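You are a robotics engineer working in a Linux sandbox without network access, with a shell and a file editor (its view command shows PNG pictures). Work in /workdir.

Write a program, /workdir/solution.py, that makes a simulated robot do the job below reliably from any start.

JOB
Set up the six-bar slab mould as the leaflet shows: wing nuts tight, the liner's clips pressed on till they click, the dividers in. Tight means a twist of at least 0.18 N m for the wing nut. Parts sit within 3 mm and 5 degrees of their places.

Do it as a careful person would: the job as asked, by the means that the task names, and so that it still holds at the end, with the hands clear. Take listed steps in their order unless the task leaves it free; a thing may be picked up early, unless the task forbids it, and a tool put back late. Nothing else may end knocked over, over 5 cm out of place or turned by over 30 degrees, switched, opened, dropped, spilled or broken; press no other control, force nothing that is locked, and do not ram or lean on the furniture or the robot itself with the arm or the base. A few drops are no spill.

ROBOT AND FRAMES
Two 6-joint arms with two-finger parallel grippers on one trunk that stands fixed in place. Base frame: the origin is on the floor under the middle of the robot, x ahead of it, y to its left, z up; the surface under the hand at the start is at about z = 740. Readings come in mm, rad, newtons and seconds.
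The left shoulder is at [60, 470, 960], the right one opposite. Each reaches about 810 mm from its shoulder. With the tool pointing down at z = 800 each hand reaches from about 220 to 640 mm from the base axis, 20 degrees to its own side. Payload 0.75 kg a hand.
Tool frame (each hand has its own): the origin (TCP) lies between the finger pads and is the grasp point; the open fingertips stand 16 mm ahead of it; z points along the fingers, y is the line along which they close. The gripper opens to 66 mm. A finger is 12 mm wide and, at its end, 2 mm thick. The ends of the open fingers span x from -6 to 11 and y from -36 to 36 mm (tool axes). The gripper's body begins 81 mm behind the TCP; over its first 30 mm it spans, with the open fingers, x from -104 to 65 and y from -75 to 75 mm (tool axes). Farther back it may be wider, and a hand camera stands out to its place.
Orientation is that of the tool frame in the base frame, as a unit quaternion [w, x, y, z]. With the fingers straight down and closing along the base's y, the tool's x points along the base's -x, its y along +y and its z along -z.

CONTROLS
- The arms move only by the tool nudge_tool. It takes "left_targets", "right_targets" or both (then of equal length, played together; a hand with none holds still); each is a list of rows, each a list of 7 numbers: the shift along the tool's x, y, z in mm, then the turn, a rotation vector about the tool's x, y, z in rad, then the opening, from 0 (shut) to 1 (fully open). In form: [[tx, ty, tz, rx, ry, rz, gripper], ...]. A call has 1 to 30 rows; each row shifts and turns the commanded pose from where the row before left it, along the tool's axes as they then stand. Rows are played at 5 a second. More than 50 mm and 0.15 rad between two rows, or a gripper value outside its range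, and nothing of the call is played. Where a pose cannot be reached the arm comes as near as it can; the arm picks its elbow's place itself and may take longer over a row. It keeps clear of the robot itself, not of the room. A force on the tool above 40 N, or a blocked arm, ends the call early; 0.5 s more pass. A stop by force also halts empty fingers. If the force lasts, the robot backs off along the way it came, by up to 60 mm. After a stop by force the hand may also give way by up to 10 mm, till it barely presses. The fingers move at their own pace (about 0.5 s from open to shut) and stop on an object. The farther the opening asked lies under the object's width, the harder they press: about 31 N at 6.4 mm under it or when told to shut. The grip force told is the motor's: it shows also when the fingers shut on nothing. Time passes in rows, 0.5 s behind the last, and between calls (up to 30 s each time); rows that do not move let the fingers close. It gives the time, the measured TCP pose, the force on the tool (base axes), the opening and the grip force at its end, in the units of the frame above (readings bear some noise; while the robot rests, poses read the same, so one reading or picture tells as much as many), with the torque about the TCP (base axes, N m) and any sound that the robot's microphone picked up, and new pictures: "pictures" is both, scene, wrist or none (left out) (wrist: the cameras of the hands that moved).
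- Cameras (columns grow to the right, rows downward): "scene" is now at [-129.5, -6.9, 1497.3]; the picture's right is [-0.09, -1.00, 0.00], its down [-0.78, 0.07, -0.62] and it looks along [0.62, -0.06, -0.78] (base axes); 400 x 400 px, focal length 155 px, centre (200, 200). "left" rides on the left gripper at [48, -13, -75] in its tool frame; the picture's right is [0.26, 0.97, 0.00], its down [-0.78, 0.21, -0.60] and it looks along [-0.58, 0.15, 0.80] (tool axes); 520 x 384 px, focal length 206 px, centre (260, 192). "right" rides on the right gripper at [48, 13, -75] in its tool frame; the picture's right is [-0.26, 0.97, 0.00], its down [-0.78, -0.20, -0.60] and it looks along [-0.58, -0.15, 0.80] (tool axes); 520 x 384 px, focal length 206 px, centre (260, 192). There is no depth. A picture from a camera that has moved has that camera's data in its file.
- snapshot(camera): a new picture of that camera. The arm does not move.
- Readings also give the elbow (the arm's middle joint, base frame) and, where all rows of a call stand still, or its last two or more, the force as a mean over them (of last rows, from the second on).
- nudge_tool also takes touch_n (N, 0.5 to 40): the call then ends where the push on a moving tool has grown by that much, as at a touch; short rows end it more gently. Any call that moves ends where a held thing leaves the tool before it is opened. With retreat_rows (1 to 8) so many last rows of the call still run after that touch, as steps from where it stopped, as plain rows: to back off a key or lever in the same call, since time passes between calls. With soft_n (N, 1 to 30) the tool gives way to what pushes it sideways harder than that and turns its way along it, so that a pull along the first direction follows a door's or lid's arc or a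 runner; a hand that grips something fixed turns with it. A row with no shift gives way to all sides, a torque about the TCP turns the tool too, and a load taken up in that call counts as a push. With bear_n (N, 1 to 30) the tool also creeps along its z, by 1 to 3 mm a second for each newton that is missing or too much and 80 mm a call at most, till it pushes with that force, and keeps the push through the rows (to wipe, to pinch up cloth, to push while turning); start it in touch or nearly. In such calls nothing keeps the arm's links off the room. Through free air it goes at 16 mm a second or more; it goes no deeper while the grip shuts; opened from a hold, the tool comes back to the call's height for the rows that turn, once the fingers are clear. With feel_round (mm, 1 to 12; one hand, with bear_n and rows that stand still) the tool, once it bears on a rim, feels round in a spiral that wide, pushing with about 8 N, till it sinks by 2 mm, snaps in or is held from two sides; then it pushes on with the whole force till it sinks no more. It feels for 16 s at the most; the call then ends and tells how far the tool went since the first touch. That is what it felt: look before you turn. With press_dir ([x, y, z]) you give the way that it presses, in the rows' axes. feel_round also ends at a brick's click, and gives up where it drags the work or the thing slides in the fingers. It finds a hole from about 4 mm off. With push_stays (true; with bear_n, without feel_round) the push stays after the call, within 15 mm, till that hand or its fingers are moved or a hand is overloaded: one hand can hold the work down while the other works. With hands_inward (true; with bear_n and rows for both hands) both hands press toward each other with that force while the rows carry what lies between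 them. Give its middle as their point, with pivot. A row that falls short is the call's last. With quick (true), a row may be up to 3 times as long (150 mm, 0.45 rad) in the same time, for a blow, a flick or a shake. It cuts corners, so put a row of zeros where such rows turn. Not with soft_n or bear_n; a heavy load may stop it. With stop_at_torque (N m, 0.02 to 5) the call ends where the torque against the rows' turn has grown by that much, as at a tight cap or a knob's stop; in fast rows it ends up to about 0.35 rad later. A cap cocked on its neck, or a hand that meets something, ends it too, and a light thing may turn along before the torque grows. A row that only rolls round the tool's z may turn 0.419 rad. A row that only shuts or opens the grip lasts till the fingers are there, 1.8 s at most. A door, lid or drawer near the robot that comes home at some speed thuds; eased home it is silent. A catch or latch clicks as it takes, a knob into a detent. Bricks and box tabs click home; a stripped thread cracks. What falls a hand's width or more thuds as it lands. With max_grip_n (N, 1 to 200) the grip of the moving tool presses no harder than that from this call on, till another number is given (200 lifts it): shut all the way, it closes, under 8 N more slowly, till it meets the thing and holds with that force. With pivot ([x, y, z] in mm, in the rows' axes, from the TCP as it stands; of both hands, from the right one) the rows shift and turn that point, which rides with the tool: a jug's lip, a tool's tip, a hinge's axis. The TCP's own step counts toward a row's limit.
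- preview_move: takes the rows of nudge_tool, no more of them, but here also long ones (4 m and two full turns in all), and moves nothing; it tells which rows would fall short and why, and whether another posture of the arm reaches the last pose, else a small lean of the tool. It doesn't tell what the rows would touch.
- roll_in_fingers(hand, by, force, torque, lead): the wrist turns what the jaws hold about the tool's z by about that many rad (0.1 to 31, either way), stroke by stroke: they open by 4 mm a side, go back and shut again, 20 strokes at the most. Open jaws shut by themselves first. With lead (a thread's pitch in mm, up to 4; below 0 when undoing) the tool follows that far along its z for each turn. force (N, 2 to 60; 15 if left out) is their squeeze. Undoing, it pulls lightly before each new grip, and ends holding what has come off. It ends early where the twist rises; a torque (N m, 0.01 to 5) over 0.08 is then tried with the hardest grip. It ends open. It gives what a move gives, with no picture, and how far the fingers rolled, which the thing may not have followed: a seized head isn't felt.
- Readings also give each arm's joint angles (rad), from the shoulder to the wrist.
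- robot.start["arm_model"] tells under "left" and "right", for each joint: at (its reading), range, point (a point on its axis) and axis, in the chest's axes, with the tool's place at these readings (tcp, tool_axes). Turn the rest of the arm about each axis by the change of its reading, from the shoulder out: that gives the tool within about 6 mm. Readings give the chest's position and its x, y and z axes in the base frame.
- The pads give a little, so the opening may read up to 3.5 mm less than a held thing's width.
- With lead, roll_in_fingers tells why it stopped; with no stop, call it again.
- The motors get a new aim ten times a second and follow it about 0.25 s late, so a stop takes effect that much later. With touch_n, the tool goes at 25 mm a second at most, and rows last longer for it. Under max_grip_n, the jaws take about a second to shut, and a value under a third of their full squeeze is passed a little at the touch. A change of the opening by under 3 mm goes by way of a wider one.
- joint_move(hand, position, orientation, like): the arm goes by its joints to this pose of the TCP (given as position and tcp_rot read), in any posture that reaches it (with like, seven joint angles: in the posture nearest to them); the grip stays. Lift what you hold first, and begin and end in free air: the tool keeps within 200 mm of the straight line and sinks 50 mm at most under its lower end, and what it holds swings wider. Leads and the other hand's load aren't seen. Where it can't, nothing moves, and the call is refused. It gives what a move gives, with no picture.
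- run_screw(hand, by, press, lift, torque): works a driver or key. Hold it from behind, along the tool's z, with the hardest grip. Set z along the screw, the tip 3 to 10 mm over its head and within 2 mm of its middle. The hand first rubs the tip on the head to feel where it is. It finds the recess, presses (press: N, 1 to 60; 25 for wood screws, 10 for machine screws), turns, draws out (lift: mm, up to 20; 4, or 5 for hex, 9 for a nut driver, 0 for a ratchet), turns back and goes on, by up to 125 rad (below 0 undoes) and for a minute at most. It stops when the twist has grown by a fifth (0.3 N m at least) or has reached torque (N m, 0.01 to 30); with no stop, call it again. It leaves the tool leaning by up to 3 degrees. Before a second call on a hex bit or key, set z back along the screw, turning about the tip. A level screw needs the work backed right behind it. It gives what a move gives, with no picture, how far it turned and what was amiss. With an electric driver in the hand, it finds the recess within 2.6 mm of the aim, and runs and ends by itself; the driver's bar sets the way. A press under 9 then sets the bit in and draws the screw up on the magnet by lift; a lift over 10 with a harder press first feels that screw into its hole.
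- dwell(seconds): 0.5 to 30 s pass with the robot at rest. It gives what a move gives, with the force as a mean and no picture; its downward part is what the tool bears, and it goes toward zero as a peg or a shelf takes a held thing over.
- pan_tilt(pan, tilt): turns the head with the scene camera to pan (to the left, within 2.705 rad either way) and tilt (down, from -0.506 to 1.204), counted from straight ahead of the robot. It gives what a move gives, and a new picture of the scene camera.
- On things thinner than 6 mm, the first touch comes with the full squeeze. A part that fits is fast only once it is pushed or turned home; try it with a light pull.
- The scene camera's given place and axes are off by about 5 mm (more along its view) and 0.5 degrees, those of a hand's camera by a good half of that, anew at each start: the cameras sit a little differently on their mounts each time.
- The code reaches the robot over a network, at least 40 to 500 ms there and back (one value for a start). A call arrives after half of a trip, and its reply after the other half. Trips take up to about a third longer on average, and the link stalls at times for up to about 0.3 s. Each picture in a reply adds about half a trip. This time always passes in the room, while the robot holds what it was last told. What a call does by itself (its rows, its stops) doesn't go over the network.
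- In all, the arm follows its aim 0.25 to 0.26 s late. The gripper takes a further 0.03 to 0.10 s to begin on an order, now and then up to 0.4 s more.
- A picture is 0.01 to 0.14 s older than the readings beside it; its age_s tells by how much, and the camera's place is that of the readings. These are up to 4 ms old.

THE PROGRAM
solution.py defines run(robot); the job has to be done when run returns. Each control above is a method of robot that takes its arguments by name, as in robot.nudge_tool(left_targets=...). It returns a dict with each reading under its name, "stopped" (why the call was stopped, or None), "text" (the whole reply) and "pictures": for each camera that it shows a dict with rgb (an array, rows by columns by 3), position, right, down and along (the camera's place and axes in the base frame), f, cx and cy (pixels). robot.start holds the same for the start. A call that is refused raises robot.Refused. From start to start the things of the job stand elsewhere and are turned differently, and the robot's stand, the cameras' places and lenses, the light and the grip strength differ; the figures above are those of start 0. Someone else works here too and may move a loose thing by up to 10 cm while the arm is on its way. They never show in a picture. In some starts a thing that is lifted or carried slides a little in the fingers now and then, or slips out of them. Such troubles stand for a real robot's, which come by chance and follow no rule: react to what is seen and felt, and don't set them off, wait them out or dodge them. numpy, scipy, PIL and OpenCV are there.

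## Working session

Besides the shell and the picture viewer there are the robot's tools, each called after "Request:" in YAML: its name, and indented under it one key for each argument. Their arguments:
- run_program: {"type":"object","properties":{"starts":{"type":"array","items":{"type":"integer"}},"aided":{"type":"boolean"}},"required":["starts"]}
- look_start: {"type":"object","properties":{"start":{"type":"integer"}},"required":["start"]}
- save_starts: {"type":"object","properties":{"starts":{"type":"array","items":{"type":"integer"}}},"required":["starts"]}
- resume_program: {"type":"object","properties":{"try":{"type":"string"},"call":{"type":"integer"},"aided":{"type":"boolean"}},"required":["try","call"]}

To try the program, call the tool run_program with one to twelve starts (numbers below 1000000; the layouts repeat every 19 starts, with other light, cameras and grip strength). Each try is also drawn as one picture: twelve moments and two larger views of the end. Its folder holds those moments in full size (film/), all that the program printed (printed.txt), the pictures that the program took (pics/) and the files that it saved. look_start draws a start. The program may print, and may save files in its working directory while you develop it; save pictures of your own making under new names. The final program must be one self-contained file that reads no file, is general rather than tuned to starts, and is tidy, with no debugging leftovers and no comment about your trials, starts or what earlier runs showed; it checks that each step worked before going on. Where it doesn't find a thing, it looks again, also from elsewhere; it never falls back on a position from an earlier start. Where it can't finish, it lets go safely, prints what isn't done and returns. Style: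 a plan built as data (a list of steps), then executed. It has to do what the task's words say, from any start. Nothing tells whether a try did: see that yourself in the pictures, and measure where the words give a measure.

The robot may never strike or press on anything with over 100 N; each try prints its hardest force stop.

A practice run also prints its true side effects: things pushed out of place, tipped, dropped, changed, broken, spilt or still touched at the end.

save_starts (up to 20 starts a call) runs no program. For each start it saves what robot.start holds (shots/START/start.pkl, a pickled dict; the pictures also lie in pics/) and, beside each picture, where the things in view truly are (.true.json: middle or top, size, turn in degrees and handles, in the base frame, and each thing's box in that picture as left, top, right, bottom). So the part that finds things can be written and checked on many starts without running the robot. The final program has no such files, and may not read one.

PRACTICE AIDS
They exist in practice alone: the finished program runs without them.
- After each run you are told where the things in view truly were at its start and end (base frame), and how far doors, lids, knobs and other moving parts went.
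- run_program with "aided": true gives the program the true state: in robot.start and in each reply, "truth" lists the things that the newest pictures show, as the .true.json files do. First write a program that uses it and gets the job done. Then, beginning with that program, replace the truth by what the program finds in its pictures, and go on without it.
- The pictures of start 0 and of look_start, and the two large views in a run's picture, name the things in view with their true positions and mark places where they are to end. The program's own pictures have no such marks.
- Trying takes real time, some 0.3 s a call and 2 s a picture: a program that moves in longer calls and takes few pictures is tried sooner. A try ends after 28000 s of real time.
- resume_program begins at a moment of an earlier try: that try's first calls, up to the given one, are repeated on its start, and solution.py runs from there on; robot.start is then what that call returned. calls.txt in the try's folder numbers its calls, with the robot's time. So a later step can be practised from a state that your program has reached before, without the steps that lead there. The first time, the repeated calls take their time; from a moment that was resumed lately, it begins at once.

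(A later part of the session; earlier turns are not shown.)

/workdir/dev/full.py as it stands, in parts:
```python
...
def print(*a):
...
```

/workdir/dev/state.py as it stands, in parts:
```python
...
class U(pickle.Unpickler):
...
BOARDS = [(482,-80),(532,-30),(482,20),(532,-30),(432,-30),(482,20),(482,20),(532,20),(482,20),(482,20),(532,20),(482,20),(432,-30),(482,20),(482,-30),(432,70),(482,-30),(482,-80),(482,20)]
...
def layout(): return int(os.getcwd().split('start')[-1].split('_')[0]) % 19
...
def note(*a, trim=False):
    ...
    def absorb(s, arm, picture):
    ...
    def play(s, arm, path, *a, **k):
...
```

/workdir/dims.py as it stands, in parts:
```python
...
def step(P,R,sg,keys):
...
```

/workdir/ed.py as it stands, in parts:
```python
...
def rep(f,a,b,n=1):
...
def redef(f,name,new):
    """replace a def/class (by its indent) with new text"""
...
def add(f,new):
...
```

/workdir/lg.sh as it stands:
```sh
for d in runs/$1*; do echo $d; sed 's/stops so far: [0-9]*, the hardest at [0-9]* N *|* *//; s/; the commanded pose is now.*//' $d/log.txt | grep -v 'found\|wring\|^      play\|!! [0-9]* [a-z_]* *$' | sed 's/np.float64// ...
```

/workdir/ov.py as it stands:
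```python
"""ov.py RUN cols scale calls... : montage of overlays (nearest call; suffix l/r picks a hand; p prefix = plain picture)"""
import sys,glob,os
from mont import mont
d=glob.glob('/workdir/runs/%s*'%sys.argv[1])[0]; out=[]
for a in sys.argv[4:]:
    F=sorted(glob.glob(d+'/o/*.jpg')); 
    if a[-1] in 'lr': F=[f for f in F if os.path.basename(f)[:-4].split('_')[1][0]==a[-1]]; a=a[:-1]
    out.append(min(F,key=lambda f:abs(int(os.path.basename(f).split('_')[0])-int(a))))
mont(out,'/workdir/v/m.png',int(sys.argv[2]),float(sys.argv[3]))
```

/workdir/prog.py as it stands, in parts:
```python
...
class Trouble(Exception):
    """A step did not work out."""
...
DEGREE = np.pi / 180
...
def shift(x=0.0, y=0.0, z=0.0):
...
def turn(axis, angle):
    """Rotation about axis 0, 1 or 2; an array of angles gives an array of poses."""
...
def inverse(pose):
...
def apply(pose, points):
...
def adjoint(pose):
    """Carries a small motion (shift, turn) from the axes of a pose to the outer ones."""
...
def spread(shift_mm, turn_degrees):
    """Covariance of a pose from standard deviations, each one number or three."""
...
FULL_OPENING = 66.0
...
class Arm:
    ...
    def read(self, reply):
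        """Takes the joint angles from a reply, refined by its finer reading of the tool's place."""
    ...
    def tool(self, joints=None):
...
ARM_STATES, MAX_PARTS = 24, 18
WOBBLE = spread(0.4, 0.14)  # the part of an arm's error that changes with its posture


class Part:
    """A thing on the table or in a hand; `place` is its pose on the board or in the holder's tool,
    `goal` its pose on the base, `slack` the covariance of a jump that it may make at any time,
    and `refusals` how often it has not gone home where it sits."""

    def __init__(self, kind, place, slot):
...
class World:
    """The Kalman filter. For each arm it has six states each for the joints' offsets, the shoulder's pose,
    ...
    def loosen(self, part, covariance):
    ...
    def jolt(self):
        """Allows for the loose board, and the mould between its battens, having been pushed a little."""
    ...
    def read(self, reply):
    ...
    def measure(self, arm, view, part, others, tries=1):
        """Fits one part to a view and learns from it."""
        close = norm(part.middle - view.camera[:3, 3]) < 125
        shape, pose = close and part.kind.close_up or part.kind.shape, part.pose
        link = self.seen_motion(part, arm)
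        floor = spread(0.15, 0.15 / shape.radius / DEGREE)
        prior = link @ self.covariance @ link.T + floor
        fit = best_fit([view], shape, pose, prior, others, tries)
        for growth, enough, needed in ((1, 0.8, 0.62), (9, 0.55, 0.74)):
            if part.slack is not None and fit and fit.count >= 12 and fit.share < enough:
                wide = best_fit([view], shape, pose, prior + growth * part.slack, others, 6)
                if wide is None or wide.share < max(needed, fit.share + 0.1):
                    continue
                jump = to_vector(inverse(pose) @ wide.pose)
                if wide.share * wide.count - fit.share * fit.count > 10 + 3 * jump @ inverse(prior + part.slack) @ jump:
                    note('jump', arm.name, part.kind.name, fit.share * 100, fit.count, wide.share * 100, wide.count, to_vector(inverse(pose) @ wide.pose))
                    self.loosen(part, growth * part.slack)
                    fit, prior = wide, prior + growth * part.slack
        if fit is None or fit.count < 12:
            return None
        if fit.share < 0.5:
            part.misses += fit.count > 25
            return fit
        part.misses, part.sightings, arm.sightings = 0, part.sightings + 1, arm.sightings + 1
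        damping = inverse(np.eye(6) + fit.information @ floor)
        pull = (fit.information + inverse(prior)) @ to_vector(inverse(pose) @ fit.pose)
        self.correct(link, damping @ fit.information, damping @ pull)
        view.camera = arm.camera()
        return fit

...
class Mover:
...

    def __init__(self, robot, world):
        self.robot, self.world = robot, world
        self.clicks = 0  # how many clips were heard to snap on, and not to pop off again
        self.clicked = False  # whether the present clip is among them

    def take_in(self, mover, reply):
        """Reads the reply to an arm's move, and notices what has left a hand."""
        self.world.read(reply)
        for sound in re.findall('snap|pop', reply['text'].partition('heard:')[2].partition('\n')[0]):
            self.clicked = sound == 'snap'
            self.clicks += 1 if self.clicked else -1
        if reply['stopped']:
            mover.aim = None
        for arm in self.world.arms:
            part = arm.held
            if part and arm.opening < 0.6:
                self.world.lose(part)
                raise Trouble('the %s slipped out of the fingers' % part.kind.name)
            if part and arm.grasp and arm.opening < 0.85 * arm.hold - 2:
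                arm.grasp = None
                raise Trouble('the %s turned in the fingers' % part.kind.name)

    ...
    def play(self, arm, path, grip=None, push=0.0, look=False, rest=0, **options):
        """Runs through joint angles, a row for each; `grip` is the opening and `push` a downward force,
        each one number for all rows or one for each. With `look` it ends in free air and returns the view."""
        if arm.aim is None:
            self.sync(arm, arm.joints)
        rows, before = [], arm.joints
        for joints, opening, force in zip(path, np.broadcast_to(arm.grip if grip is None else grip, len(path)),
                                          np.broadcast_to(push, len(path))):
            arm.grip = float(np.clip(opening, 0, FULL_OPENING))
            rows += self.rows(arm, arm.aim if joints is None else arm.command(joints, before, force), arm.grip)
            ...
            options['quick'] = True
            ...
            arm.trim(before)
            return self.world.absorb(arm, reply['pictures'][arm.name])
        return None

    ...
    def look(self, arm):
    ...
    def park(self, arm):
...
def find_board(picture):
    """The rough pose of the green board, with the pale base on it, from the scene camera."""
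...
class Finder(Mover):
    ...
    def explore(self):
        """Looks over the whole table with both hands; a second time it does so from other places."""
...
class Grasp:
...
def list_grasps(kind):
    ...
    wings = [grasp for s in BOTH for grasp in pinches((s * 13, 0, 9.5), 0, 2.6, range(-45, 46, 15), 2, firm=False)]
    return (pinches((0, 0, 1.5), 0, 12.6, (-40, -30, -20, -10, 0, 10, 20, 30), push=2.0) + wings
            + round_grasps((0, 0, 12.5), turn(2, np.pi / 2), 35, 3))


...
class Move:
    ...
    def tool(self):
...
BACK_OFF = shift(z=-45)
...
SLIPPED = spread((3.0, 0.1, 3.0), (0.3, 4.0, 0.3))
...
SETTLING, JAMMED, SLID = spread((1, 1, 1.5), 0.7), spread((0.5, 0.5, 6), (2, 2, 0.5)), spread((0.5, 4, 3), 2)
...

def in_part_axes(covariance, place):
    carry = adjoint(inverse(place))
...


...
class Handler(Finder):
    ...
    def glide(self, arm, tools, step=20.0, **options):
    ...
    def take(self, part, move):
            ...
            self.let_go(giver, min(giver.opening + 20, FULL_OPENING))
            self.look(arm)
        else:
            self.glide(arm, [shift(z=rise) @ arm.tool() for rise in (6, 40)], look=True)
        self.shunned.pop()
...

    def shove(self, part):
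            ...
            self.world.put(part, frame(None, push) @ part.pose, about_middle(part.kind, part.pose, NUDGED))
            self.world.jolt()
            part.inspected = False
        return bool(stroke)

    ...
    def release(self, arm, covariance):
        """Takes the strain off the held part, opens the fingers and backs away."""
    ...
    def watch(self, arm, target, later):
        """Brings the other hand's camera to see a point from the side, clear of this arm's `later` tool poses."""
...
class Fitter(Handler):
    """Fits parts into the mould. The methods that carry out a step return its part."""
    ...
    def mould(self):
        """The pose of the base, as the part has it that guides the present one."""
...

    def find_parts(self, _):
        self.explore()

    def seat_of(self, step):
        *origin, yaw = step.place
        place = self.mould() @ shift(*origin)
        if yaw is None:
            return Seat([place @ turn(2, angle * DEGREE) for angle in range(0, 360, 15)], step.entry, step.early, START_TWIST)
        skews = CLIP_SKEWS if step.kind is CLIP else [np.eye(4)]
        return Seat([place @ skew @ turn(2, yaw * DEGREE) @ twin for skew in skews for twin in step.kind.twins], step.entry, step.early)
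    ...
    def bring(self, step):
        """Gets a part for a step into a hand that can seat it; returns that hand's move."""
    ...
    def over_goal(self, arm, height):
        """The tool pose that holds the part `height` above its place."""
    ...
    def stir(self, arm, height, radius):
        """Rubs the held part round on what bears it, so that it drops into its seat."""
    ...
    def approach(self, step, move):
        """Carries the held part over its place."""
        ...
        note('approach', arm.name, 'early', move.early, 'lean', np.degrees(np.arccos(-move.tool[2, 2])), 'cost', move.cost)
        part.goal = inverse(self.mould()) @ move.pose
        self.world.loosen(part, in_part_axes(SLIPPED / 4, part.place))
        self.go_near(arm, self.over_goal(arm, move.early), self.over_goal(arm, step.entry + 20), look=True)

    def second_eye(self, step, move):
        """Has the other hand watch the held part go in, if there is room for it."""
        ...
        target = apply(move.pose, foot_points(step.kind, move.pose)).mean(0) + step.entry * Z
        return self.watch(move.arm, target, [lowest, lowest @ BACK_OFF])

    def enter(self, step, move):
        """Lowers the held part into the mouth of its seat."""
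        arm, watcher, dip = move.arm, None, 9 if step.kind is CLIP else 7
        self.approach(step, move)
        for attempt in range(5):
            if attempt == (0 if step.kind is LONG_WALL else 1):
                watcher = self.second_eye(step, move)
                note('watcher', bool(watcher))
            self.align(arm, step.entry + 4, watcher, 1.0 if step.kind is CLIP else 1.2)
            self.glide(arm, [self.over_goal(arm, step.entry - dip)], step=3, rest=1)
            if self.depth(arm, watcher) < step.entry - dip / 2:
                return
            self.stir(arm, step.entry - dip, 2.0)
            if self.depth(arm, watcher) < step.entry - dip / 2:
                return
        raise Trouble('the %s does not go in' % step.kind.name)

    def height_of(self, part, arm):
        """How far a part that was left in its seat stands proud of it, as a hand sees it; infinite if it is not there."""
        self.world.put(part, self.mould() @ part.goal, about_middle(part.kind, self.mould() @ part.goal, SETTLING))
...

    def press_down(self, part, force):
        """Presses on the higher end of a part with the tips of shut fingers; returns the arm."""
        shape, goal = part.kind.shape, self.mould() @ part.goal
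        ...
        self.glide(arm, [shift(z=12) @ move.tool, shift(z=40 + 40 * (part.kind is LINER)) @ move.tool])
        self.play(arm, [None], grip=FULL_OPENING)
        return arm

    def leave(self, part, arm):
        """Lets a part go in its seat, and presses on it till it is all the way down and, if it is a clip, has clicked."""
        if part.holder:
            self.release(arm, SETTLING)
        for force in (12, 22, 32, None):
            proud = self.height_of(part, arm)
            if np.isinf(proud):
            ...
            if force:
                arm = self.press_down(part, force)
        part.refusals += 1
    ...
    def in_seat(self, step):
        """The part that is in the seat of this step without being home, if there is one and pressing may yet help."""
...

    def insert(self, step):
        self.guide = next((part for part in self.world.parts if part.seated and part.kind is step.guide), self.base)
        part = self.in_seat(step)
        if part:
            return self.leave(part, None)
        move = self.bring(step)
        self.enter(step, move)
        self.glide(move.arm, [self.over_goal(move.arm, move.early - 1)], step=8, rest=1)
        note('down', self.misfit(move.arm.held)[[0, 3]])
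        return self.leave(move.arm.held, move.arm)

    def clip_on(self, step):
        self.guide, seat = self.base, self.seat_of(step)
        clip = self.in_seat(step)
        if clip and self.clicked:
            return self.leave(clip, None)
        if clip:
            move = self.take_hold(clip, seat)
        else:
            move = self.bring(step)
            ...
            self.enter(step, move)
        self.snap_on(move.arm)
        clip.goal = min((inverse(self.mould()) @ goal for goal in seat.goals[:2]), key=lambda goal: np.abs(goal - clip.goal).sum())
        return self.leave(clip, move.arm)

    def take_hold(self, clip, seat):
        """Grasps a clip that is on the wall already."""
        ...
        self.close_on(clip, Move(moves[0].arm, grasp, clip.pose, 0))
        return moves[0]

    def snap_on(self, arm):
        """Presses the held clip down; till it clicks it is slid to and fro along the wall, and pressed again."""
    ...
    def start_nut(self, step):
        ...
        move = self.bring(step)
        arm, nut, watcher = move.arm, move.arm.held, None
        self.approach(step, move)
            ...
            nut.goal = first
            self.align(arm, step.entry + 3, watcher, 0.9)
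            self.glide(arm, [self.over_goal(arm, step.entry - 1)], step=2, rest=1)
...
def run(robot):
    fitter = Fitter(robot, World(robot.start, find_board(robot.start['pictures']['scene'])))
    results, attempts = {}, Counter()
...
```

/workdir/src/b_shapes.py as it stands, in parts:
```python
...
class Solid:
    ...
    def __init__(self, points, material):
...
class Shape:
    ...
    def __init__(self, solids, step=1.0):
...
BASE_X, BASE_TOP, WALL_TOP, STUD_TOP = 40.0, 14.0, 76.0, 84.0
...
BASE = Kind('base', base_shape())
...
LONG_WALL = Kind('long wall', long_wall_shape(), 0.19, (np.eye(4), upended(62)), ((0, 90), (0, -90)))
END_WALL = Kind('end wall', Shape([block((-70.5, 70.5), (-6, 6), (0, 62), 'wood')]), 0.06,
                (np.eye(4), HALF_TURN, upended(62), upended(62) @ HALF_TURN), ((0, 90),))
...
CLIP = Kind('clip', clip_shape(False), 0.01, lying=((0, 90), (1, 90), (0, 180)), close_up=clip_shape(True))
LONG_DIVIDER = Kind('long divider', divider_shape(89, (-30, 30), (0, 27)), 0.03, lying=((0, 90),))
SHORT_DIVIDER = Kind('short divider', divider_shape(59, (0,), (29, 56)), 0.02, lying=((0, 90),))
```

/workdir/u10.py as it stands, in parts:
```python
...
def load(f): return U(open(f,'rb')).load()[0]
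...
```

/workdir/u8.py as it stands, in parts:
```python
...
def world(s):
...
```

```bash
cd /workdir && for r in 035_start2 038_start15 041_start20 038_start9 042_start22 040_start10; do echo == $r; grep -B5 -A3 'slipped' runs/$r/log.txt | grep -v found | cut -c1-150 | head -24; done; sh lg.sh 043_start38 'stroke\|roll' 170 | sed -n '/start the far left/,$p' | head -60
```

```text
== 035_start2
STEP put on the far long wall [24 71s cpu 23]
  [30 105s] took long wall left w 18 17.6 True lean 45.0 [-1.7 0.8 -0.5]
  [31 106s] approach left early 0.0 lean 44.7 cost 1.5
   !! 34 joint_move heard: thud
TROUBLE put on the far long wall: the long wall slipped out of the fingers
   !! 35 joint_move stopped (left hand): the held thing left the tool; the commanded pose is now the measured one
STEP put on the far long wall [35 113s cpu 29]
  [40 122s] took long wall left w 18 17.6 True lean 0.6 [-0.1 0.1 1. ]
== 038_start15
  [29 98s] approach left early 0.0 lean 30.1 cost 0.2
  [31 108s] watcher True
  [33 110s] align [-0.4 -0. -0.1] [0.7 0.1 0.4] 0
  [36 113s] depth [[ 1.3 -0.8 66.7] [ 1. -0.8 66.7]] 0
   !! 37 nudge_tool stopped in row 10 (left hand): the held thing left the tool; the commanded pose is now the measured one
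TROUBLE put on the far long wall: the long wall slipped out of the fingers
STEP put on the far long wall [43 135s cpu 33]
  [44 144s] jump right long wall 52.6 248 73.5 256 [-3.26 6.42 6.53 -0.02 -0.02 -0. ]
== 041_start20
  [77 178s] down [[-1. 0.5 0.4] [-0.1 0.5 -0.1]]
  [81 182s] left at [[-1. 0.1 0.2] [-0.7 0.1 -0. ]] 0 (array([-35.,   1.,  45.]), -90.0, 0)
STEP put in the right end wall [81 182s cpu 37]
  [85 192s] took end wall [ 1. -0.] left w 12 11.8 True lean 15.1 [-0.4 -1.1 -0.2]
  [96 217s] took end wall [ 0. -0.] right w 12 11.8 True lean 14.7 [-0.2 -0.8 1.3]
TROUBLE put in the right end wall: the end wall slipped out of the fingers
STEP put in the right end wall [100 226s cpu 48]
  [104 237s] took end wall [ 0. -0.] right w 12 11.8 True lean 14.5 [ 0. 0.1 -0.6]
--
TROUBLE tighten the far right wing nut: the wing nut is not tight yet
STEP tighten the far right wing nut [564 1123s cpu 122]
GIVEN UP tighten the far right wing nut
STEP put in the liner [566 1128s cpu 122]
  [570 1139s] took liner [ 0. -0.] right w 4 3.7 True lean 14.9 [ 0.1 -0.3 1.1]
TROUBLE put in the liner: the liner slipped out of the fingers
STEP put in the liner [574 1147s cpu 127]
  [578 1157s] took liner [ 1. -0.] right w 4 3.7 True lean 30.0 [-0.4 1.4 -1.8]
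== 038_start9
  [198 496s] nut 87.2 151 [0.6 0.7 0.7] -52.4 (array([-34., 129.,  86.]), -56.0, 0)
STEP start the near right wing nut [198 496s cpu 73]
  [200 505s] inspect (88.74811030476982, array([103., 479.,  -0.]), np.float64(-124.0), np.float64(1.0)) (array([103., 479.,   0.]), 57.0, 0)
  [204 517s] took wing nut left w 12.6 11.5 True lean 40.2 [0.9 0.8 0.9]
  [205 518s] approach left early 0.0 lean 40.2 cost 0.2
TROUBLE start the near right wing nut: the wing nut slipped out of the fingers
STEP start the near right wing nut [210 534s cpu 81]
  [212 545s] inspect (95.723293633801, array([-83., 147.,   8.]), np.float64(-90.0), np.float64(0.0)) (array([-83., 147.,   9.]), 90.0, 0)
== 042_start22
  [212 586s] nut 81.6 135 [0.2 0.4 0.5] 100.1 (array([-33., 129.,  86.]), -80.0, 0)
STEP start the near right wing nut [212 586s cpu 91]
  [214 594s] inspect (94.91069067330365, array([-135.,  125.,    8.]), np.float64(22.0), np.float64(0.0)) (array([-135.,  125.,    9.]), -158.0, 0)
  [219 608s] took wing nut [1. 1.] right w 12.6 11.8 True lean 31.4 [-0. -1.3 0.3]
   !! 220 nudge_tool stopped in row 4 (right hand): the held thing left the tool; the commanded pose is now the measured one
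TROUBLE start the near right wing nut: the wing nut slipped out of the fingers
STEP start the near right wing nut [227 631s cpu 102]
  [229 642s] inspect (90.56800705490944, array([-124.,  377.,    9.]), np.float64(139.0), np.float64(1.0)) (array([-124.,  377.,    9.]), -42.0, 0)
== 040_start10
ROUND [32 108s] [0, 4, 3, 89]
   rolled 1
  [33 111s] jump left wing nut 27.6 157 79.8 158 [-1.35 -0.28 4.79 -0.02 -0.07 0.01]
  [34 115s] inspect (80.00680303149547, array([-102.,  453.,   -3.]), np.float64(178.0), np.float64(89.0)) (array([-102.,  453.,   -3.]), 179.0, 90)
  [38 124s] took wing nut [90. 16.] left w 34 32.9 False lean 20.8 [ 1.4 -0.1 -0.7]
TROUBLE the wing nut slipped out of the fingers
ROUND [43 141s] [0, 3, 2, 2]
   rolled 0
--
  [79 230s] set down lean 10.4 tilt 0.0 [-128. 105. 0.]
ROUND [79 230s] [1]
   rolled 0
  [81 237s] inspect (86.86855947551642, array([106., 407.,   9.]), np.float64(0.0), np.float64(0.0)) (array([106., 406.,   9.]), -180.0, 0)
  [85 246s] took wing nut [ 1. -0.] left w 35 33.1 False lean 8.7 [ 0.7 -1.3 -2. ]
TROUBLE the wing nut slipped out of the fingers
   !! 101 nudge_tool heard: thud
STEP start the far left wing nut [408 1383s cpu 289]
  [410 1392s] inspect (85.5, ([-190.,  246.,   -0.]), (-96.0), (2.0)) (([-190.,  246.,    0.]), -96.0, 0)
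  [414 1401s] took wing nut [1. 1.] left w 12.6 2.0 True lean 28.7 [-1.3 -1.8 0. ]
TROUBLE start the far left wing nut: the fingers missed the wing nut
STEP start the far left wing nut [416 1404s cpu 292]
  [417 1407s] jump left wing nut 36.5 101 71.2 95 [-6.06 -0.88 0.53 0. -0.01 -0.04]
  [418 1411s] jump left wing nut 32.9 94 83.9 106 [-9. -1.29 0.03 -0. -0.01 0.01]
  [418 1411s] inspect (81.6, ([-190.,  259.,   -0.]), (-98.0), (3.0)) (([-190.,  259.,    0.]), -98.0, 0)
   !! 422 nudge_tool heard: thud
  [422 1422s] took wing nut [1. 1.] left w 12.6 0.0 True lean 31.0 [-2.1 0.9 1.6]
TROUBLE start the far left wing nut: the fingers missed the wing nut
STEP start the far left wing nut [424 1425s cpu 295]
  [426 1433s] inspect (61.8, ([-213.,  269.,    3.]), (-77.0), (51.0)) (([-33., 128.,  86.]), 112.0, 0)
  [428 1441s] inspect (87.9, ([211., 342.,  -0.]), (-133.0), (1.0)) (([210., 342.,   0.]), -133.0, 0)
  [432 1451s] took wing nut [ 0. -0.] left w 35 33.3 False lean 30.3 [ 0.3 0.6 -0.5]
  [440 1470s] inspect (86.7, ([-101.,  315.,    9.]), (90.0), (1.0)) (([-101.,  314.,    9.]), 90.0, 0)
  [444 1480s] took wing nut [ 1. -1.] left w 12.6 2.0 True lean 39.5 [-1.7 -0.4 3. ]
TROUBLE start the far left wing nut: the fingers missed the wing nut
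STEP start the far left wing nut [446 1483s cpu 304]
  [447 1486s] jump left wing nut 49.2 86 89.6 84 [ 6.75 3.55 0.2 0.01 -0.01 0.01]
  [448 1490s] inspect (88.1, ([-104.,  321.,    8.]), (-90.0), (1.0)) (([-104.,  321.,    9.]), 90.0, 0)
  [452 1500s] took wing nut [2. 1.] left w 12.6 0.0 True lean 38.6 [-0.6 0.2 2. ]
TROUBLE start the far left wing nut: the fingers missed the wing nut
STEP start the far left wing nut [454 1504s cpu 306]
GIVEN UP start the far left wing nut
STEP tighten the far left wing nut [456 1510s cpu 306]
GIVEN UP tighten the far left wing nut
STEP start the far right wing nut [458 1512s cpu 306]
  [460 1521s] inspect (44.8, ([-96., 337.,  11.]), (24.0), (89.0)) (([-87., 349.,   6.]), 91.0, 118)
TROUBLE start the far right wing nut: the wing nut is not where it was
STEP start the far right wing nut [465 1535s cpu 312]
  [467 1545s] inspect (84.5, ([-88., 349.,   6.]), (91.0), (118.0)) (([-87., 349.,   6.]), 91.0, 118)
  [471 1556s] took wing nut [117. 0.] left w 34 33.3 False lean 35.0 [ 1. -1.2 0.2]
  [479 1576s] inspect (89.8, ([-101.,   69.,    9.]), (-88.0), (0.0)) (([-101.,   69.,    9.]), 91.0, 0)
  [484 1590s] took wing nut [2. 2.] right w 12.6 11.9 True lean 7.6 [-0.5 -0.5 -1.3]
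  [485 1592s] approach right early 0.0 lean 8.9 cost 0.1
  [487 1598s] align [0.1 0.8 0.4] [0.2 0.9 0.6] 0
  [490 1604s] pull 0.5 91.1 [-0.3 -0.2 6.6]
STEP tighten the far right wing nut [494 1609s cpu 322]
  [494 1609s] fork right 8.0
  [495 1611s] nut 88.9 112 [ 0.8 -0.4 4.6] 10.7 (([ 113., -129.,   91.]), 11.0, 0)
   !! 522 nudge_tool stopped in row 16 (right hand): the torque grew by the amount asked
  [528 1720s] nut 81.2 146 [-1.1 0.3 1.4] -173.6 (([ 114., -129.,   86.]), 6.0, 0)
STEP put in the liner [528 1720s cpu 323]
  [532 1731s] took liner [0. 0.] right w 4 3.6 True lean 0.4 [-0.1 0.9 -0.4]
  [533 1732s] approach right early 20.0 lean 0.7 cost 0.9
  [537 1744s] align [-0.3 0.1 0.9] [0.6 0.3 1.4] 0
  [539 1748s] jump right liner 68.7 145 90.3 142 [ 0.61 0.04 -0.05 0. -0. -0. ]
  [539 1748s] depth [[-0.4 0.4 53.2] [ 0. 0.4 53.1]] 0
  [540 1751s] down [[ 1.4 0.9 22.4] [ 0.7 0.9 22.1]]
  [546 1764s] left at [[-0. -0. 0.] [ 0. -0. 0.]] 3 (([42.,  4., 60.]), -90.0, 9)
TROUBLE put in the liner: the liner is not in its place
STEP put in the liner [549 1775s cpu 336]
  [553 1787s] took liner [ 9. -9.] right w 4 3.6 True lean 36.0 [-0.1 -1.2 1.5]
  [557 1795s] approach right early 20.0 lean 45.3 cost 1.1
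  [560 1803s] align [-0.2 -0.1 -1.1] [0.3 0.1 1.3] 0
  [562 1806s] depth [[-1.1 -1.2 55.5] [-1.3 -1.2 55.1]] 0
  [563 1809s] down [[-2. 0.8 22.6] [-0.8 0.7 23.6]]
  [569 1822s] left at [[-0. -0. 0.] [-0. -0. 0.]] 3 (([40., 10., 59.]), -91.0, 9)
TROUBLE put in the liner: the liner is not in its place
```

```bash
cd /workdir && for d in runs/04[1-3]*; do echo $d $(stat -c %y $d/solution.py | cut -c12-19) $(stat -c %y $d/state_000.pkl | cut -c12-19) $(stat -c %y $d/log.txt | cut -c12-19) $(stat -c %y $d/film.png | cut -c12-19) $(tail -1 $d/calls.txt | cut -c1-14) pics=$(ls $d/pics/*.png | wc -l) $(grep STEP $d/log.txt | tail -1 | grep -o 'cpu [0-9]*'); done; nproc; free -g | head -2; cat ed.py; cat z1.py
```

```text
runs/041_start20 07:14:12 07:14:12 07:45:39 00:00:00 939 2038.5 s n pics=406 cpu 249
runs/041_start34 07:14:08 07:14:09 07:51:01 00:00:00 885 2105.3 s n pics=419 cpu 376
runs/042_start22 08:19:04 08:19:05 08:51:14 00:00:00 916 2510.1 s n pics=474 cpu 406
runs/042_start37 08:19:04 08:19:05 08:54:07 00:00:00 1024 2235.0 s pics=586 cpu 402
runs/043_start38 09:28:32 09:28:33 09:54:17 00:00:00 616 1941.8 s n pics=338 cpu 365
runs/043_start45 09:28:31 09:28:32 09:57:02 00:00:00 652 1905.8 s n pics=488 cpu 687
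2
               total        used        free      shared  buff/cache   available
Mem:               3           0           3           0           0           3
import re
def rep(f,a,b,n=1):
    p='/workdir/'+f if '/' in f else [g for g in __import__('glob').glob('/workdir/src/'+f+'*.py')][0]
    s=open(p).read(); assert s.count(a)>=1,('missing',a[:80]); assert n!=1 or s.count(a)==1,('many',a[:80]); open(p,'w').write(s.replace(a,b))
def redef(f,name,new):
    """replace a def/class (by its indent) with new text"""
    p='/workdir/'+f if '/' in f else [g for g in __import__('glob').glob('/workdir/src/'+f+'*.py')][0]
    L=open(p).read().split('\n'); I=[i for i,l in enumerate(L) if re.match(r'\s*(def|class) '+name+r'\b',l)]; assert len(I)==1,(name,I)
    i=I[0]; ind=len(L[i])-len(L[i].lstrip()); j=i+1
    while j<len(L) and (not L[j].strip() or len(L[j])-len(L[j].lstrip())>ind): j+=1
    while not L[j-1].strip(): j-=1
    if not new.strip():
        while j<len(L) and not L[j].strip(): j+=1
    L[i:j]=new.strip('\n').split('\n') if new.strip() else []; open(p,'w').write('\n'.join(L))
def add(f,new):
    p='/workdir/'+f if '/' in f else [g for g in __import__('glob').glob('/workdir/src/'+f+'*.py')][0]
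    open(p,'a').write(new)
import glob,re,collections
S=collections.defaultdict(list)
for d in sorted(glob.glob('runs/0[34]*')):
    if int(d[5:8])<33: continue
    try: L=open(d+'/log.txt').read().split('\nSTEP ')
    except: continue
    for s in L[1:]:
        name=s.split(' [')[0]
        if 'approach' in s:
            k=re.sub('near |far |left |right ','',name)
            n=s.count('] depth')+s.count('] pull')
            S[k].append(str(n)+('T' if 'TROUBLE' in s else ''))
for k,v in S.items(): print(k,' '.join(v))
```

```bash
cd /workdir && python3 z1.py; for r in 042_start22 042_start37 041_start20 041_start34; do echo == $r; grep 'STEP\|TROUBLE' runs/$r/log.txt | sed 's/ cpu [0-9]*//; s/STEP //; s/the //g; s/wing //g' | cut -c1-110 | tr '\n' ';' | cut -c1-2600; echo; done
```

```text
put on the long wall 2 1 5 1 0T 2 1 1 1 1 1T 1 1 2 0T 1 1 1 1 1 1 4 1 1 10T
put in the end wall 1 3 2 3 3 4 3 5 2 1 7 1 3 2 1 1T 1T 1T 1T
start the wing nut 2 2 1 2 1 1 0T 1 1 2 2 1 1 1 1 1 1 1 1 1 1 1 1 1 1 1 1 1 5T 5T
put in the liner 1 1 1 1 1 1 1T 1T 1T
press on the clip 2T 10T 10T 1 1T 3 1 1 3 2 1 1T 1T 10T 10T 1 1 3 2 1 1 1 2 10T 3 1 7
put in the long divider 2 2 1 1 10T 10T 10T 10T 10T
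put in the short divider 1 1 2 1 1 1 4 3 0T 1 1
== 042_start22
find parts [0 0s];put on far long wall [24 71s];put on near long wall [50 144s];TROUBLE put on near long wall: fingers do not get round long wall;put on near long wall [66 212s];put in right end wall [96 274s];TROUBLE put in right end wall: end wall is not where it was;put in right end wall [112 319s];TROUBLE put in right end wall: end wall is not where it was;put in right end wall [117 336s];TROUBLE put in right end wall: end wall is not where it was;put in right end wall [122 353s];TROUBLE put in right end wall: end wall is not where it was;put in right end wall [127 368s];TROUBLE put in right end wall: end wall is not where it was;put in right end wall [132 385s];put in left end wall [134 390s];start near left nut [160 438s];tighten near left nut [176 473s];start near right nut [212 586s];TROUBLE start near right nut: nut slipped out of fingers;start near right nut [227 631s];tighten near right nut [258 710s];start far left nut [292 818s];tighten far left nut [322 883s];TROUBLE tighten far left nut: nut does not show on its stud;start far left nut [331 909s];TROUBLE start far left nut: nut is not where it was;start far left nut [340 939s];TROUBLE start far left nut: left arm finds no free way;start far left nut [348 968s];TROUBLE start far left nut: fingers missed nut;start far left nut [366 1006s];tighten far left nut [384 1043s];TROUBLE tighten far left nut: nut does not show on its stud;start far left nut [392 1065s];tighten far left nut [394 1073s];TROUBLE tighten far left nut: fingers have strayed from nut;tighten far left nut [411 1115s];TROUBLE tighten far left nut: nut does not show on its stud;start near left nut [419 1140s];TROUBLE start near left nut: nut turned in fingers;start near left nut [431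 1170s];TROUBLE start near left nut: nut is not where it was;start near left nut [439 1216s];TROUBLE start near left nut: no nut can be brought to its place;start near left nut [465 1320s];TROUBLE start near left nut: no nut can be brought to its place;start near left nut [487 1412s];tighten near left nut [489 1434s];TROUBLE tighten near left nut: fingers do not get round nut;tighten near left nut [494 1450s];TROUBLE tighten near left nut: left arm did not get where it was sent;tighten near left nut [496 1456s];TROUBLE tighten near left nut: nut does not come down;tighten near left nut [513 1522s];TROUBLE tighten near left nut: nut does not come down;tighten near left nut [529 1588s];tighten far left nut [531 1594s];TROUBLE tighten far left nut: left arm did not get where it was sent;tighten far left nut [535 1607s];start far right nut [538 1615s];

== 042_start37
find parts [0 0s];put on far long wall [24 75s];put on near long wall [55 164s];put in right end wall [92 235s];put in left end wall [120 307s];start near left nut [136 337s];tighten near left nut [154 380s];start near right nut [184 476s];TROUBLE start near right nut: left arm was stopped: stopped in row 1 (left hand): force on tool passed its lim;start near right nut [193 496s];tighten near right nut [225 574s];TROUBLE tighten near right nut: fingers have strayed from nut;tighten near right nut [249 648s];start far left nut [264 690s];tighten far left nut [294 760s];TROUBLE tighten far left nut: fingers have strayed from nut;tighten far left nut [315 821s];start far right nut [333 872s];TROUBLE start far right nut: nut does not get into right hand;start far right nut [370 973s];tighten far right nut [381 992s];TROUBLE tighten far right nut: fingers have strayed from nut;tighten far right nut [389 1010s];TROUBLE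 tighten far right nut: fingers do not get round nut;tighten far right nut [400 1041s];TROUBLE tighten far right nut: fingers have strayed from nut;tighten far right nut [416 1080s];TROUBLE tighten far right nut: fingers have strayed from nut;tighten far right nut [428 1114s];put in liner [439 1140s];press on far right clip [455 1170s];press on far left clip [476 1218s];TROUBLE press on far left clip: clip does not go in;press on far left clip [543 1349s];TROUBLE press on far left clip: left arm was stopped: stopped in row 4 (left hand): force on tool passed its l;press on far left clip [553 1372s];press on near right clip [579 1434s];press on near left clip [606 1488s];TROUBLE press on near left clip: clip is not where it was;press on near left clip [611 1508s];put in long divider [662 1605s];TROUBLE put in long divider: long divider does not go in;put in long divider [726 1717s];TROUBLE put in long divider: long divider does not go in;put in long divider [784 1809s];TROUBLE put in long divider: long divider does not go in;put in long divider [842 1900s];TROUBLE put in long divider: long divider does not go in;put in long divider [900 1988s];TROUBLE put in long divider: long divider does not go in;put in long divider [958 2078s];put in left short divider [965 2097s];TROUBLE put in left short divider: fingers do not get round short divider;put in left short divider [973 2116s];TROUBLE put in left short divider: right arm did not get where it was sent;put in left short divider [984 2151s];put in right short divider [993 2164s];check mould [1009 2201s];

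== 041_start20
find parts [0 0s];put on far long wall [24 65s];put on near long wall [57 138s];TROUBLE put on near long wall: left arm finds no free way;put on near long wall [68 159s];put in right end wall [81 182s];TROUBLE put in right end wall: end wall slipped out of fingers;put in right end wall [100 226s];put in left end wall [117 264s];start near left nut [139 300s];tighten near left nut [163 346s];TROUBLE tighten near left nut: nut is not tight yet;tighten near left nut [189 402s];TROUBLE tighten near left nut: nut is not tight yet;tighten near left nut [217 471s];start near right nut [227 489s];TROUBLE start near right nut: fingers missed nut;start near right nut [239 517s];tighten near right nut [265 564s];TROUBLE tighten near right nut: nut is not tight yet;tighten near right nut [285 599s];start far left nut [313 675s];tighten far left nut [331 711s];TROUBLE tighten far left nut: nut is not tight yet;tighten far left nut [347 734s];TROUBLE tighten far left nut: nut is not tight yet;tighten far left nut [363 759s];TROUBLE tighten far left nut: nut is not tight yet;tighten far left nut [381 801s];TROUBLE tighten far left nut: nut is not tight yet;tighten far left nut [397 825s];TROUBLE tighten far left nut: nut is not tight yet;tighten far left nut [413 852s];start far right nut [415 859s];TROUBLE start far right nut: fingers missed nut;start far right nut [435 903s];TROUBLE start far right nut: fingers missed nut;start far right nut [445 927s];TROUBLE start far right nut: fingers missed nut;start far right nut [453 942s];TROUBLE start far right nut: fingers missed nut;start far right nut [465 963s];tighten far right nut [482 995s];TROUBLE tighten far right nut: nut is not tight yet;tighten far right nut [498 1018s];TROUBLE tighten far right nut: nut is not tight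 yet;tighten far right nut [514 1044s];TROUBLE tighten far right nut: nut is not tight yet;tighten far right nut [530 1070s];TROUBLE tighten far right nut: nut is not tight yet;tighten far right nut [548 1099s];TROUBLE tighten far right nut: nut is not tight yet;tighten far right nut [564 1123s];put in liner [566 1128s];TROUBLE put in liner: liner slipped out of fingers;put in liner [574 1147s];press on far right clip [590 1175s];press on far left clip [630 1275s];TROUBLE press on far left clip: no clip can be brought to its place;press on far left clip [656 1358s];TROUBLE press on far left clip: no clip can be brought to its place;press on far left clip [678 1426s];TROUBLE press on far left clip: no clip can be brought to its place;press on far left clip [700 1494s];TROUBLE press on far left clip: no

== 041_start34
find parts [0 0s];put on far long wall [24 72s];put on near long wall [43 126s];put in right end wall [63 166s];put in left end wall [115 258s];start near left nut [130 287s];tighten near left nut [146 325s];start near right nut [180 428s];tighten near right nut [196 468s];start far left nut [232 576s];tighten far left nut [250 615s];TROUBLE tighten far left nut: nut is not tight yet;tighten far left nut [266 642s];start far right nut [299 742s];tighten far right nut [331 818s];TROUBLE tighten far right nut: nut is not tight yet;tighten far right nut [347 843s];TROUBLE tighten far right nut: nut is not tight yet;tighten far right nut [363 871s];TROUBLE tighten far right nut: nut is not tight yet;tighten far right nut [399 968s];put in liner [408 986s];press on far right clip [424 1017s];TROUBLE press on far right clip: clip does not go all way down;press on far right clip [465 1108s];TROUBLE press on far right clip: clip is not in its place;press on far right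 clip [502 1214s];TROUBLE press on far right clip: clip does not go in;press on far right clip [582 1422s];TROUBLE press on far right clip: clip does not go in;press on far right clip [648 1543s];TROUBLE press on far right clip: clip is not in its place;press on far right clip [653 1559s];press on far left clip [655 1565s];press on near right clip [681 1620s];TROUBLE press on near right clip: clip is not where it was;press on near right clip [685 1634s];press on near left clip [707 1683s];put in long divider [731 1741s];put in left short divider [750 1789s];put in right short divider [767 1828s];check mould [791 1881s];TROUBLE check mould: a clip has come off;check mould [809 1924s];TROUBLE check mould: a clip has come off;check mould [827 1968s];TROUBLE check mould: a clip has come off;check mould [845 2011s];TROUBLE check mould: a clip has come off;check mould [863 2055s];TROUBLE check mould: a clip has come off;check mould [881 2099s];
```

```bash
cd /workdir && cat > e2.py <<'E'
import pickle,sys
from dv import *
exec(open('dev/state.py').read().split('import glob')[0])
f=open('runs/043_start38/plays.pkl','rb'); P_=[]
try:
    while 1: P_.append(pickle.load(f))
except EOFError: pass
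for st,calls in ((408,(413,)),(416,(421,)),(424,(443,)),(446,(451,))):
    nxt={408:416,416:424,424:446,446:454}[st]
    w=U(open('runs/043_start38/state_%03d.pkl'%nxt,'rb')).load()[0]; a=w.arms[0]
    for p in P_:
        if p[1] in calls:
            for nm,q in (('goal',p[3][-1]),('got',p[5])):
                T=a.tool(q); print(p[1],nm,'z',T[:3,2],'x',T[:3,0],'tips',apply(T,[(-5,0,16),(6,0,16)]).ravel())
E
OMP_NUM_THREADS=1 python3 e2.py; python3 ov.py 043_start38 2 0.7 412l 420l 442l 450l
```

```text
413 goal z [ 0.05  0.47 -0.88] x [-0.09 -0.87 -0.48] tips [-189.37  248.85   -1.86 -190.38  239.24   -7.11]
413 got z [ 0.05  0.47 -0.88] x [-0.09 -0.87 -0.48] tips [-191.16  247.93   -2.65 -192.2   238.32   -7.9 ]
421 goal z [-0.08 -0.51 -0.85] x [ 0.13  0.84 -0.52] tips [-190.64  256.05   -1.77 -189.19  265.33   -7.49]
421 got z [-0.08 -0.51 -0.86] x [ 0.13  0.85 -0.51] tips [-191.22  258.85   -1.61 -189.8   268.18   -7.27]
443 goal z [ 0.01  0.63 -0.77] x [-0.   -0.77 -0.63] tips [-100.63  317.41    8.05 -100.67  308.89    1.09]
443 got z [ 0.01  0.64 -0.77] x [-0.   -0.77 -0.64] tips [-100.95  314.22    9.35 -100.97  305.72    2.36]
451 goal z [ 0.    0.62 -0.78] x [ 0.01 -0.78 -0.62] tips [-103.66  323.97    7.85 -103.57  315.37    0.99]
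451 got z [ 0.01  0.62 -0.78] x [ 0.01 -0.78 -0.62] tips [-103.42  322.2     8.98 -103.3   313.58    2.15]
```

View /workdir/v/m.png

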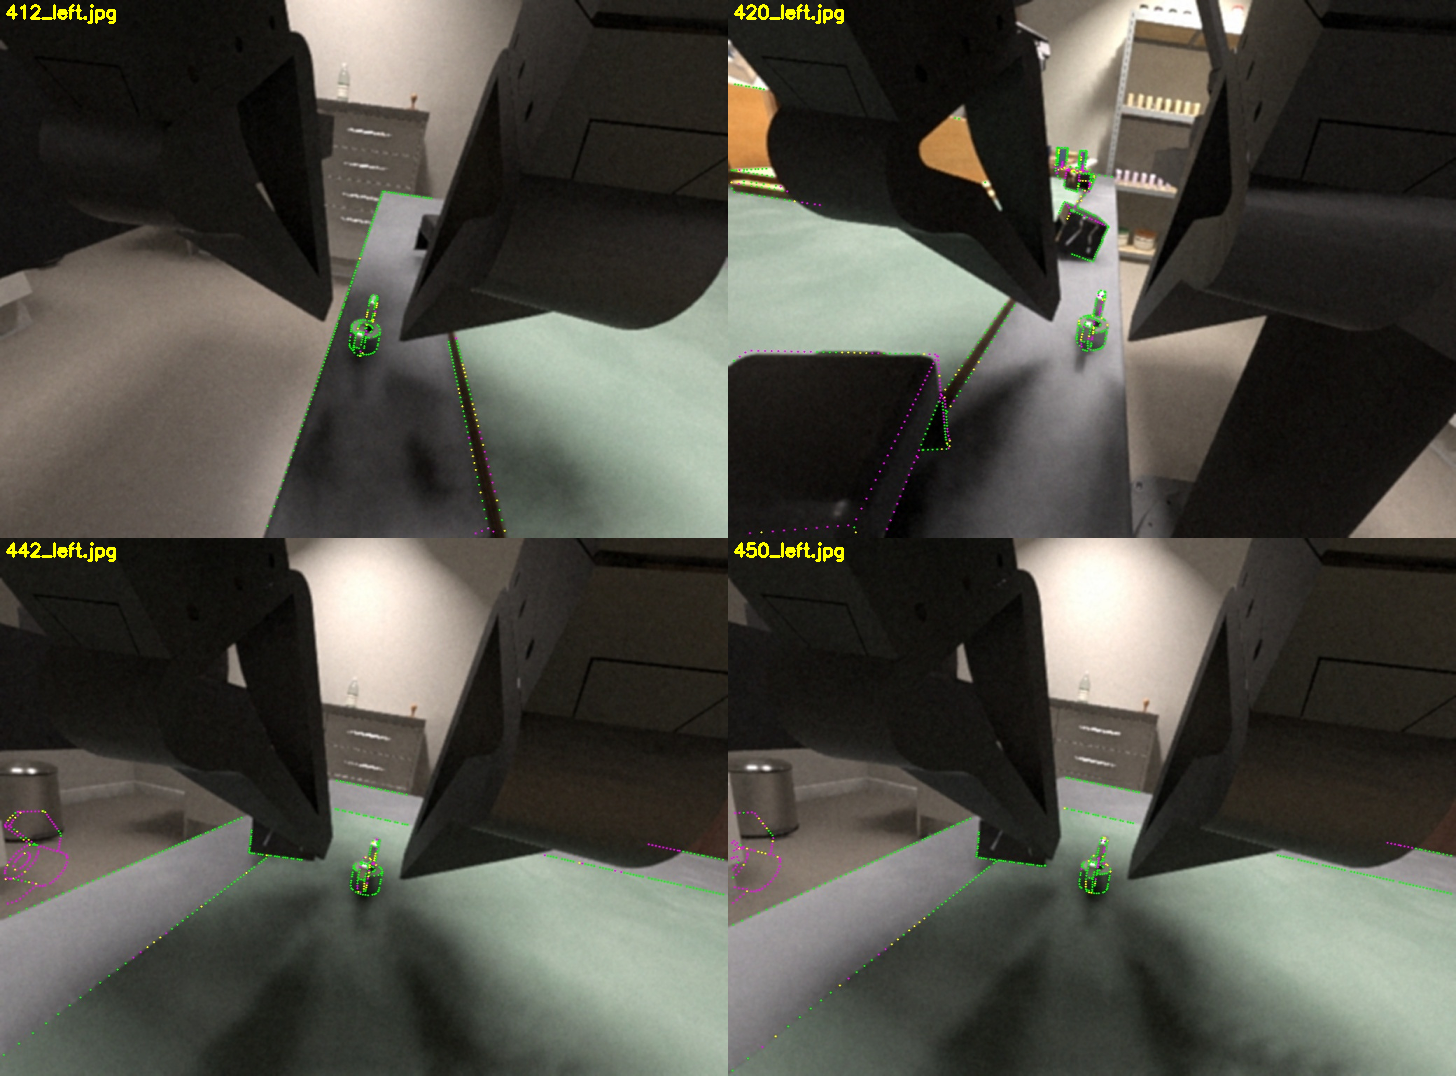

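```bash
cd /workdir && cp -r src src_043 && cat > p1.py <<'E'
from ed import *
# nut pinch
redef('h_','pinches','''
def pinches(tip, yaw, width, leans, cost=0.0, beyond=0.0, **options):
    """Grasps from above, the fingers reaching down to `tip`; the jaws close along y turned by yaw, and lean about it.
    The more they lean, the more of `beyond` they reach past it."""
    return [Grasp(shift(*tip) @ turn(2, yaw + flip) @ shift(-beyond * np.sin(lean * DEGREE), 0, 5 * abs(np.sin(lean * DEGREE)))
                  @ turn(1, np.pi + lean * DEGREE) @ shift(z=-16), width, cost + (lean / 40) ** 2, **options)
            for lean in leans for flip in (0, np.pi)]
''')
rep('h_',"10, 20, 30), push=2.0)","10, 20, 30), beyond=6.5, push=2.0)")
# own camera on plates
rep('e_',"WOBBLE = spread(0.4, 0.14)  # the part of an arm's error that changes with its posture\n","""WOBBLE = spread(0.4, 0.14)  # the part of an arm's error that changes with its posture
EDGE_ON = spread((4, 0, 4), (0, 4, 0))  # what a hand's camera cannot tell about a plate between its fingers


def in_part_axes(covariance, place):
    carry = adjoint(inverse(place))
    return carry @ covariance @ carry.T
""")
redef('i_','in_part_axes','')
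rep('e_',"""        for growth, enough, needed in ((1, 0.8, 0.62), (9, 0.55, 0.74)):
""","""        edge_on = part.holder is arm and part.kind in PLATES
        bias = in_part_axes(EDGE_ON, part.place) * edge_on
        for growth, enough, needed in ((1, 0.5, 0.66), (9, 0.45, 0.76)) if edge_on else ((1, 0.8, 0.62), (9, 0.55, 0.74)):
""")
rep('e_',"fit, prior = wide, prior + growth * part.slack\n","fit, prior, bias = wide, prior + growth * part.slack, bias / 9\n")
rep('e_',"fit.information @ floor)","fit.information @ (floor + bias))")
add('b_',"PLATES = (LONG_WALL, END_WALL, LONG_DIVIDER, SHORT_DIVIDER)\n")
# eyes
redef('i_','align','''
    def align(self, height, tolerance):
        """Brings the held part to a height over its place, by sight."""
        arm = self.eyes[0]
        for _ in range(3):
            self.glide(arm, [self.over_goal(arm, height)], look=True)
            for watcher in self.eyes[1:]:
                self.look(watcher)
            misfit = self.misfit(arm.held) - height * Z
            if np.abs(misfit[:, :2]).max() < tolerance:
                break
        note('align', misfit.mean(0), np.abs(misfit).max(0), arm.held.misses)
''')
redef('i_','depth','''
    def depth(self, part):
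        """How high the highest corner of the held part's foot is over its place, by sight."""
        self.world.loosen(part, in_part_axes(SLIPPED / 4, part.place))
        for eye in self.eyes:
            self.look(eye)
        note('depth', self.misfit(part)[[0, 3]], part.misses)
        return self.misfit(part)[:, 2].max()
''')
rep('i_',"        part.goal = inverse(self.mould()) @ move.pose\n        self.world.loosen","        part.goal, self.eyes = inverse(self.mould()) @ move.pose, [arm]\n        self.world.loosen")
rep('i_',"        return self.watch(move.arm, target, [lowest, lowest @ BACK_OFF])\n","        self.eyes[1:] = filter(None, [self.watch(move.arm, target, [lowest, lowest @ BACK_OFF])])\n        note('watcher', len(self.eyes))\n")
redef('i_','enter','''
    def enter(self, step, move):
        """Lowers the held part into the mouth of its seat."""
        arm, dip = move.arm, 9 if step.kind is CLIP else 7
        self.approach(step, move)
        for attempt in range(5):
            if attempt == (0 if step.kind in PLATES else 1):
                self.second_eye(step, move)
            self.align(step.entry + 4, 1.0 if step.kind is CLIP else 1.2)
            self.glide(arm, [self.over_goal(arm, step.entry - dip)], step=3, rest=1)
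            if self.depth(arm.held) < step.entry - dip / 2:
                return
            self.stir(arm, step.entry - dip, 2.0)
            if self.depth(arm.held) < step.entry - dip / 2:
                return
        raise Trouble('the %s does not go in' % step.kind.name)
''')
rep('i_','''    def height_of(self, part, arm):
        """How far a part that was left in its seat stands proud of it, as a hand sees it; infinite if it is not there."""''','''    def height_of(self, part):
        """How far a part that was left in its seat stands proud of it, by sight; infinite if it is not there."""''')
rep('i_',"""        if arm:
            self.look(arm)
        if part.sightings""","""        for eye in self.eyes:
            self.look(eye)
        if part.sightings""")
rep('i_',"with the tips of shut fingers; returns the arm.","with the tips of shut fingers.")
rep('i_',"        self.play(arm, [None], grip=FULL_OPENING)\n        return arm\n","        self.play(arm, [None], grip=FULL_OPENING)\n        self.eyes = [arm]\n")
rep('i_',"def leave(self, part, arm):","def leave(self, part):")
rep('i_',"            self.release(arm, SETTLING)","            self.release(part.holder, SETTLING)")
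rep('i_',"self.height_of(part, arm)","self.height_of(part)")
rep('i_',"                arm = self.press_down(part, force)","                self.press_down(part, force)")
redef('i_','insert','''
    def insert(self, step):
        self.guide = next((part for part in self.world.parts if part.seated and part.kind is step.guide), self.base)
        part = self.in_seat(step)
        if not part:
            move = self.bring(step)
            arm, part, caught = move.arm, move.arm.held, max(step.entry - 22, move.early)
            self.enter(step, move)
            self.glide(arm, [self.over_goal(arm, caught)], step=5, rest=1)
            if self.depth(part) > (caught + step.entry) / 2:
                raise Trouble('the %s sticks in the mouth of its seat' % part.kind.name)
            self.glide(arm, [self.over_goal(arm, move.early - 1)], step=8, rest=1)
            note('down', self.misfit(part)[[0, 3]])
        return self.leave(part)
''')
rep('i_',"return self.leave(clip, None)","return self.leave(clip)")
rep('i_',"            move = self.take_hold(clip, seat)\n","            self.take_hold(clip, seat)\n")
rep('i_',"        self.snap_on(move.arm)\n","        self.snap_on(clip.holder)\n")
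rep('i_',"return self.leave(clip, move.arm)","return self.leave(clip)")
rep('i_',"        return moves[0]\n","        self.eyes = [clip.holder]\n")
rep('i_',"arm, nut, watcher = move.arm, move.arm.held, None","arm, nut = move.arm, move.arm.held")
rep('i_',"watcher = self.second_eye(step, move)","self.second_eye(step, move)")
rep('i_',"self.align(arm, step.entry + 3, watcher, 0.9)","self.align(step.entry + 3, 0.9)")
# board
rep('f_','''    def __init__(self, robot, world):
        self.robot, self.world = robot, world
''','''    def __init__(self, robot):
        self.robot, self.world, self.reply = robot, None, robot.start
        self.pictures = list(robot.start['pictures'].values())  # those taken before the board is known
''')
rep('f_',"        self.world.read(reply)\n        for sound","        self.reply = reply\n        self.world.read(reply)\n        for sound")
rep('f_',"            return self.world.absorb(arm, reply['pictures'][arm.name])\n","""            if not self.world.surveyed:
                self.pictures.append(reply['pictures'][arm.name])
            return self.world.absorb(arm, reply['pictures'][arm.name])
""")
rep('i_','''    def __init__(self, robot, world):
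        super().__init__(robot, world)
        self.shunned''','''    def __init__(self, robot):
        super().__init__(robot)
        self.shunned''')
rep('i_','''    def __init__(self, robot, world):
        super().__init__(robot, world)
        self.base = self.guide = world.add(BASE, shift(BASE_X), spread((0.7, 0.7, 0.05), (0.02, 0.02, 0.3)))
        self.base.goal, self.base.seated = np.eye(4), True
''','''    def __init__(self, robot):
        super().__init__(robot)
        self.eyes = []  # the hands whose cameras are on the work, its holder first
        self.begin()

    def begin(self):
        """Starts afresh from where the pictures so far put the board."""
        self.world = World(self.robot.start, find_board(self.pictures))
        self.world.read(self.reply)
        self.base = self.guide = self.world.add(BASE, shift(BASE_X), spread((0.7, 0.7, 0.05), (0.02, 0.02, 0.3)))
        self.base.goal, self.base.seated = np.eye(4), True
''')
rep('i_',"        self.world.jolt()\n        for arm in 2 *","        self.world.jolt()\n        self.eyes = []\n        for arm in 2 *")
redef('i_','find_parts','''
    def find_parts(self, _):
        for arm in self.world.arms:
            self.park(arm)
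        self.pictures.append(self.robot.snapshot(camera='scene')['pictures']['scene'])
        self.begin()
        note('board', inverse(self.world.arms[0].base @ inverse(self.world.arms[0].shoulder))[:2, 3] - BOARDS[layout()])
        self.explore()
''')
rep('j_',"Fitter(robot, World(robot.start, find_board(robot.start['pictures']['scene'])))","Fitter(robot)")
E
python3 p1.py && grep -n "watcher\|find_board" src/*.py | cut -c1-140; cat > e3.py <<'E'
from dv import *
exec(open('dev/state.py').read().split('import glob')[0])
for f in sorted(glob.glob('runs/0[34]*/state_024.pkl')):
    try: w=U(open(f,'rb')).load()[0]; print(f[5:16],[a.sightings for a in w.arms],w.parts[0].sightings,w.board.sightings)
    except Exception as e: print(f,e)
E
OMP_NUM_THREADS=1 python3 e3.py
```

```text
src/g_find.py:18:def find_board(picture):
src/i_skills.py:201:        self.world = World(self.robot.start, find_board(self.pictures))
src/i_skills.py:291:            for watcher in self.eyes[1:]:
src/i_skills.py:292:                self.look(watcher)
src/i_skills.py:329:        note('watcher', len(self.eyes))
034_start15 [19, 16] 14 19
034_start2/ [19, 20] 17 20
035_start15 [19, 16] 14 19
035_start2/ [19, 20] 17 20
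036_start15 [19, 16] 14 19
036_start9/ [19, 17] 16 18
038_start15 [20, 16] 15 19
038_start9/ [19, 18] 17 18
039_start18 [17, 19] 16 18
039_start9/ [19, 18] 17 18
040_start10 [19, 19] 17 19
040_start18 [17, 19] 16 18
041_start20 [19, 20] 17 20
041_start34 [18, 17] 15 18
042_start22 [19, 21] 18 20
042_start37 [19, 19] 17 19
043_start38 [17, 21] 17 19
043_start45 [2, 2] 1 2
```

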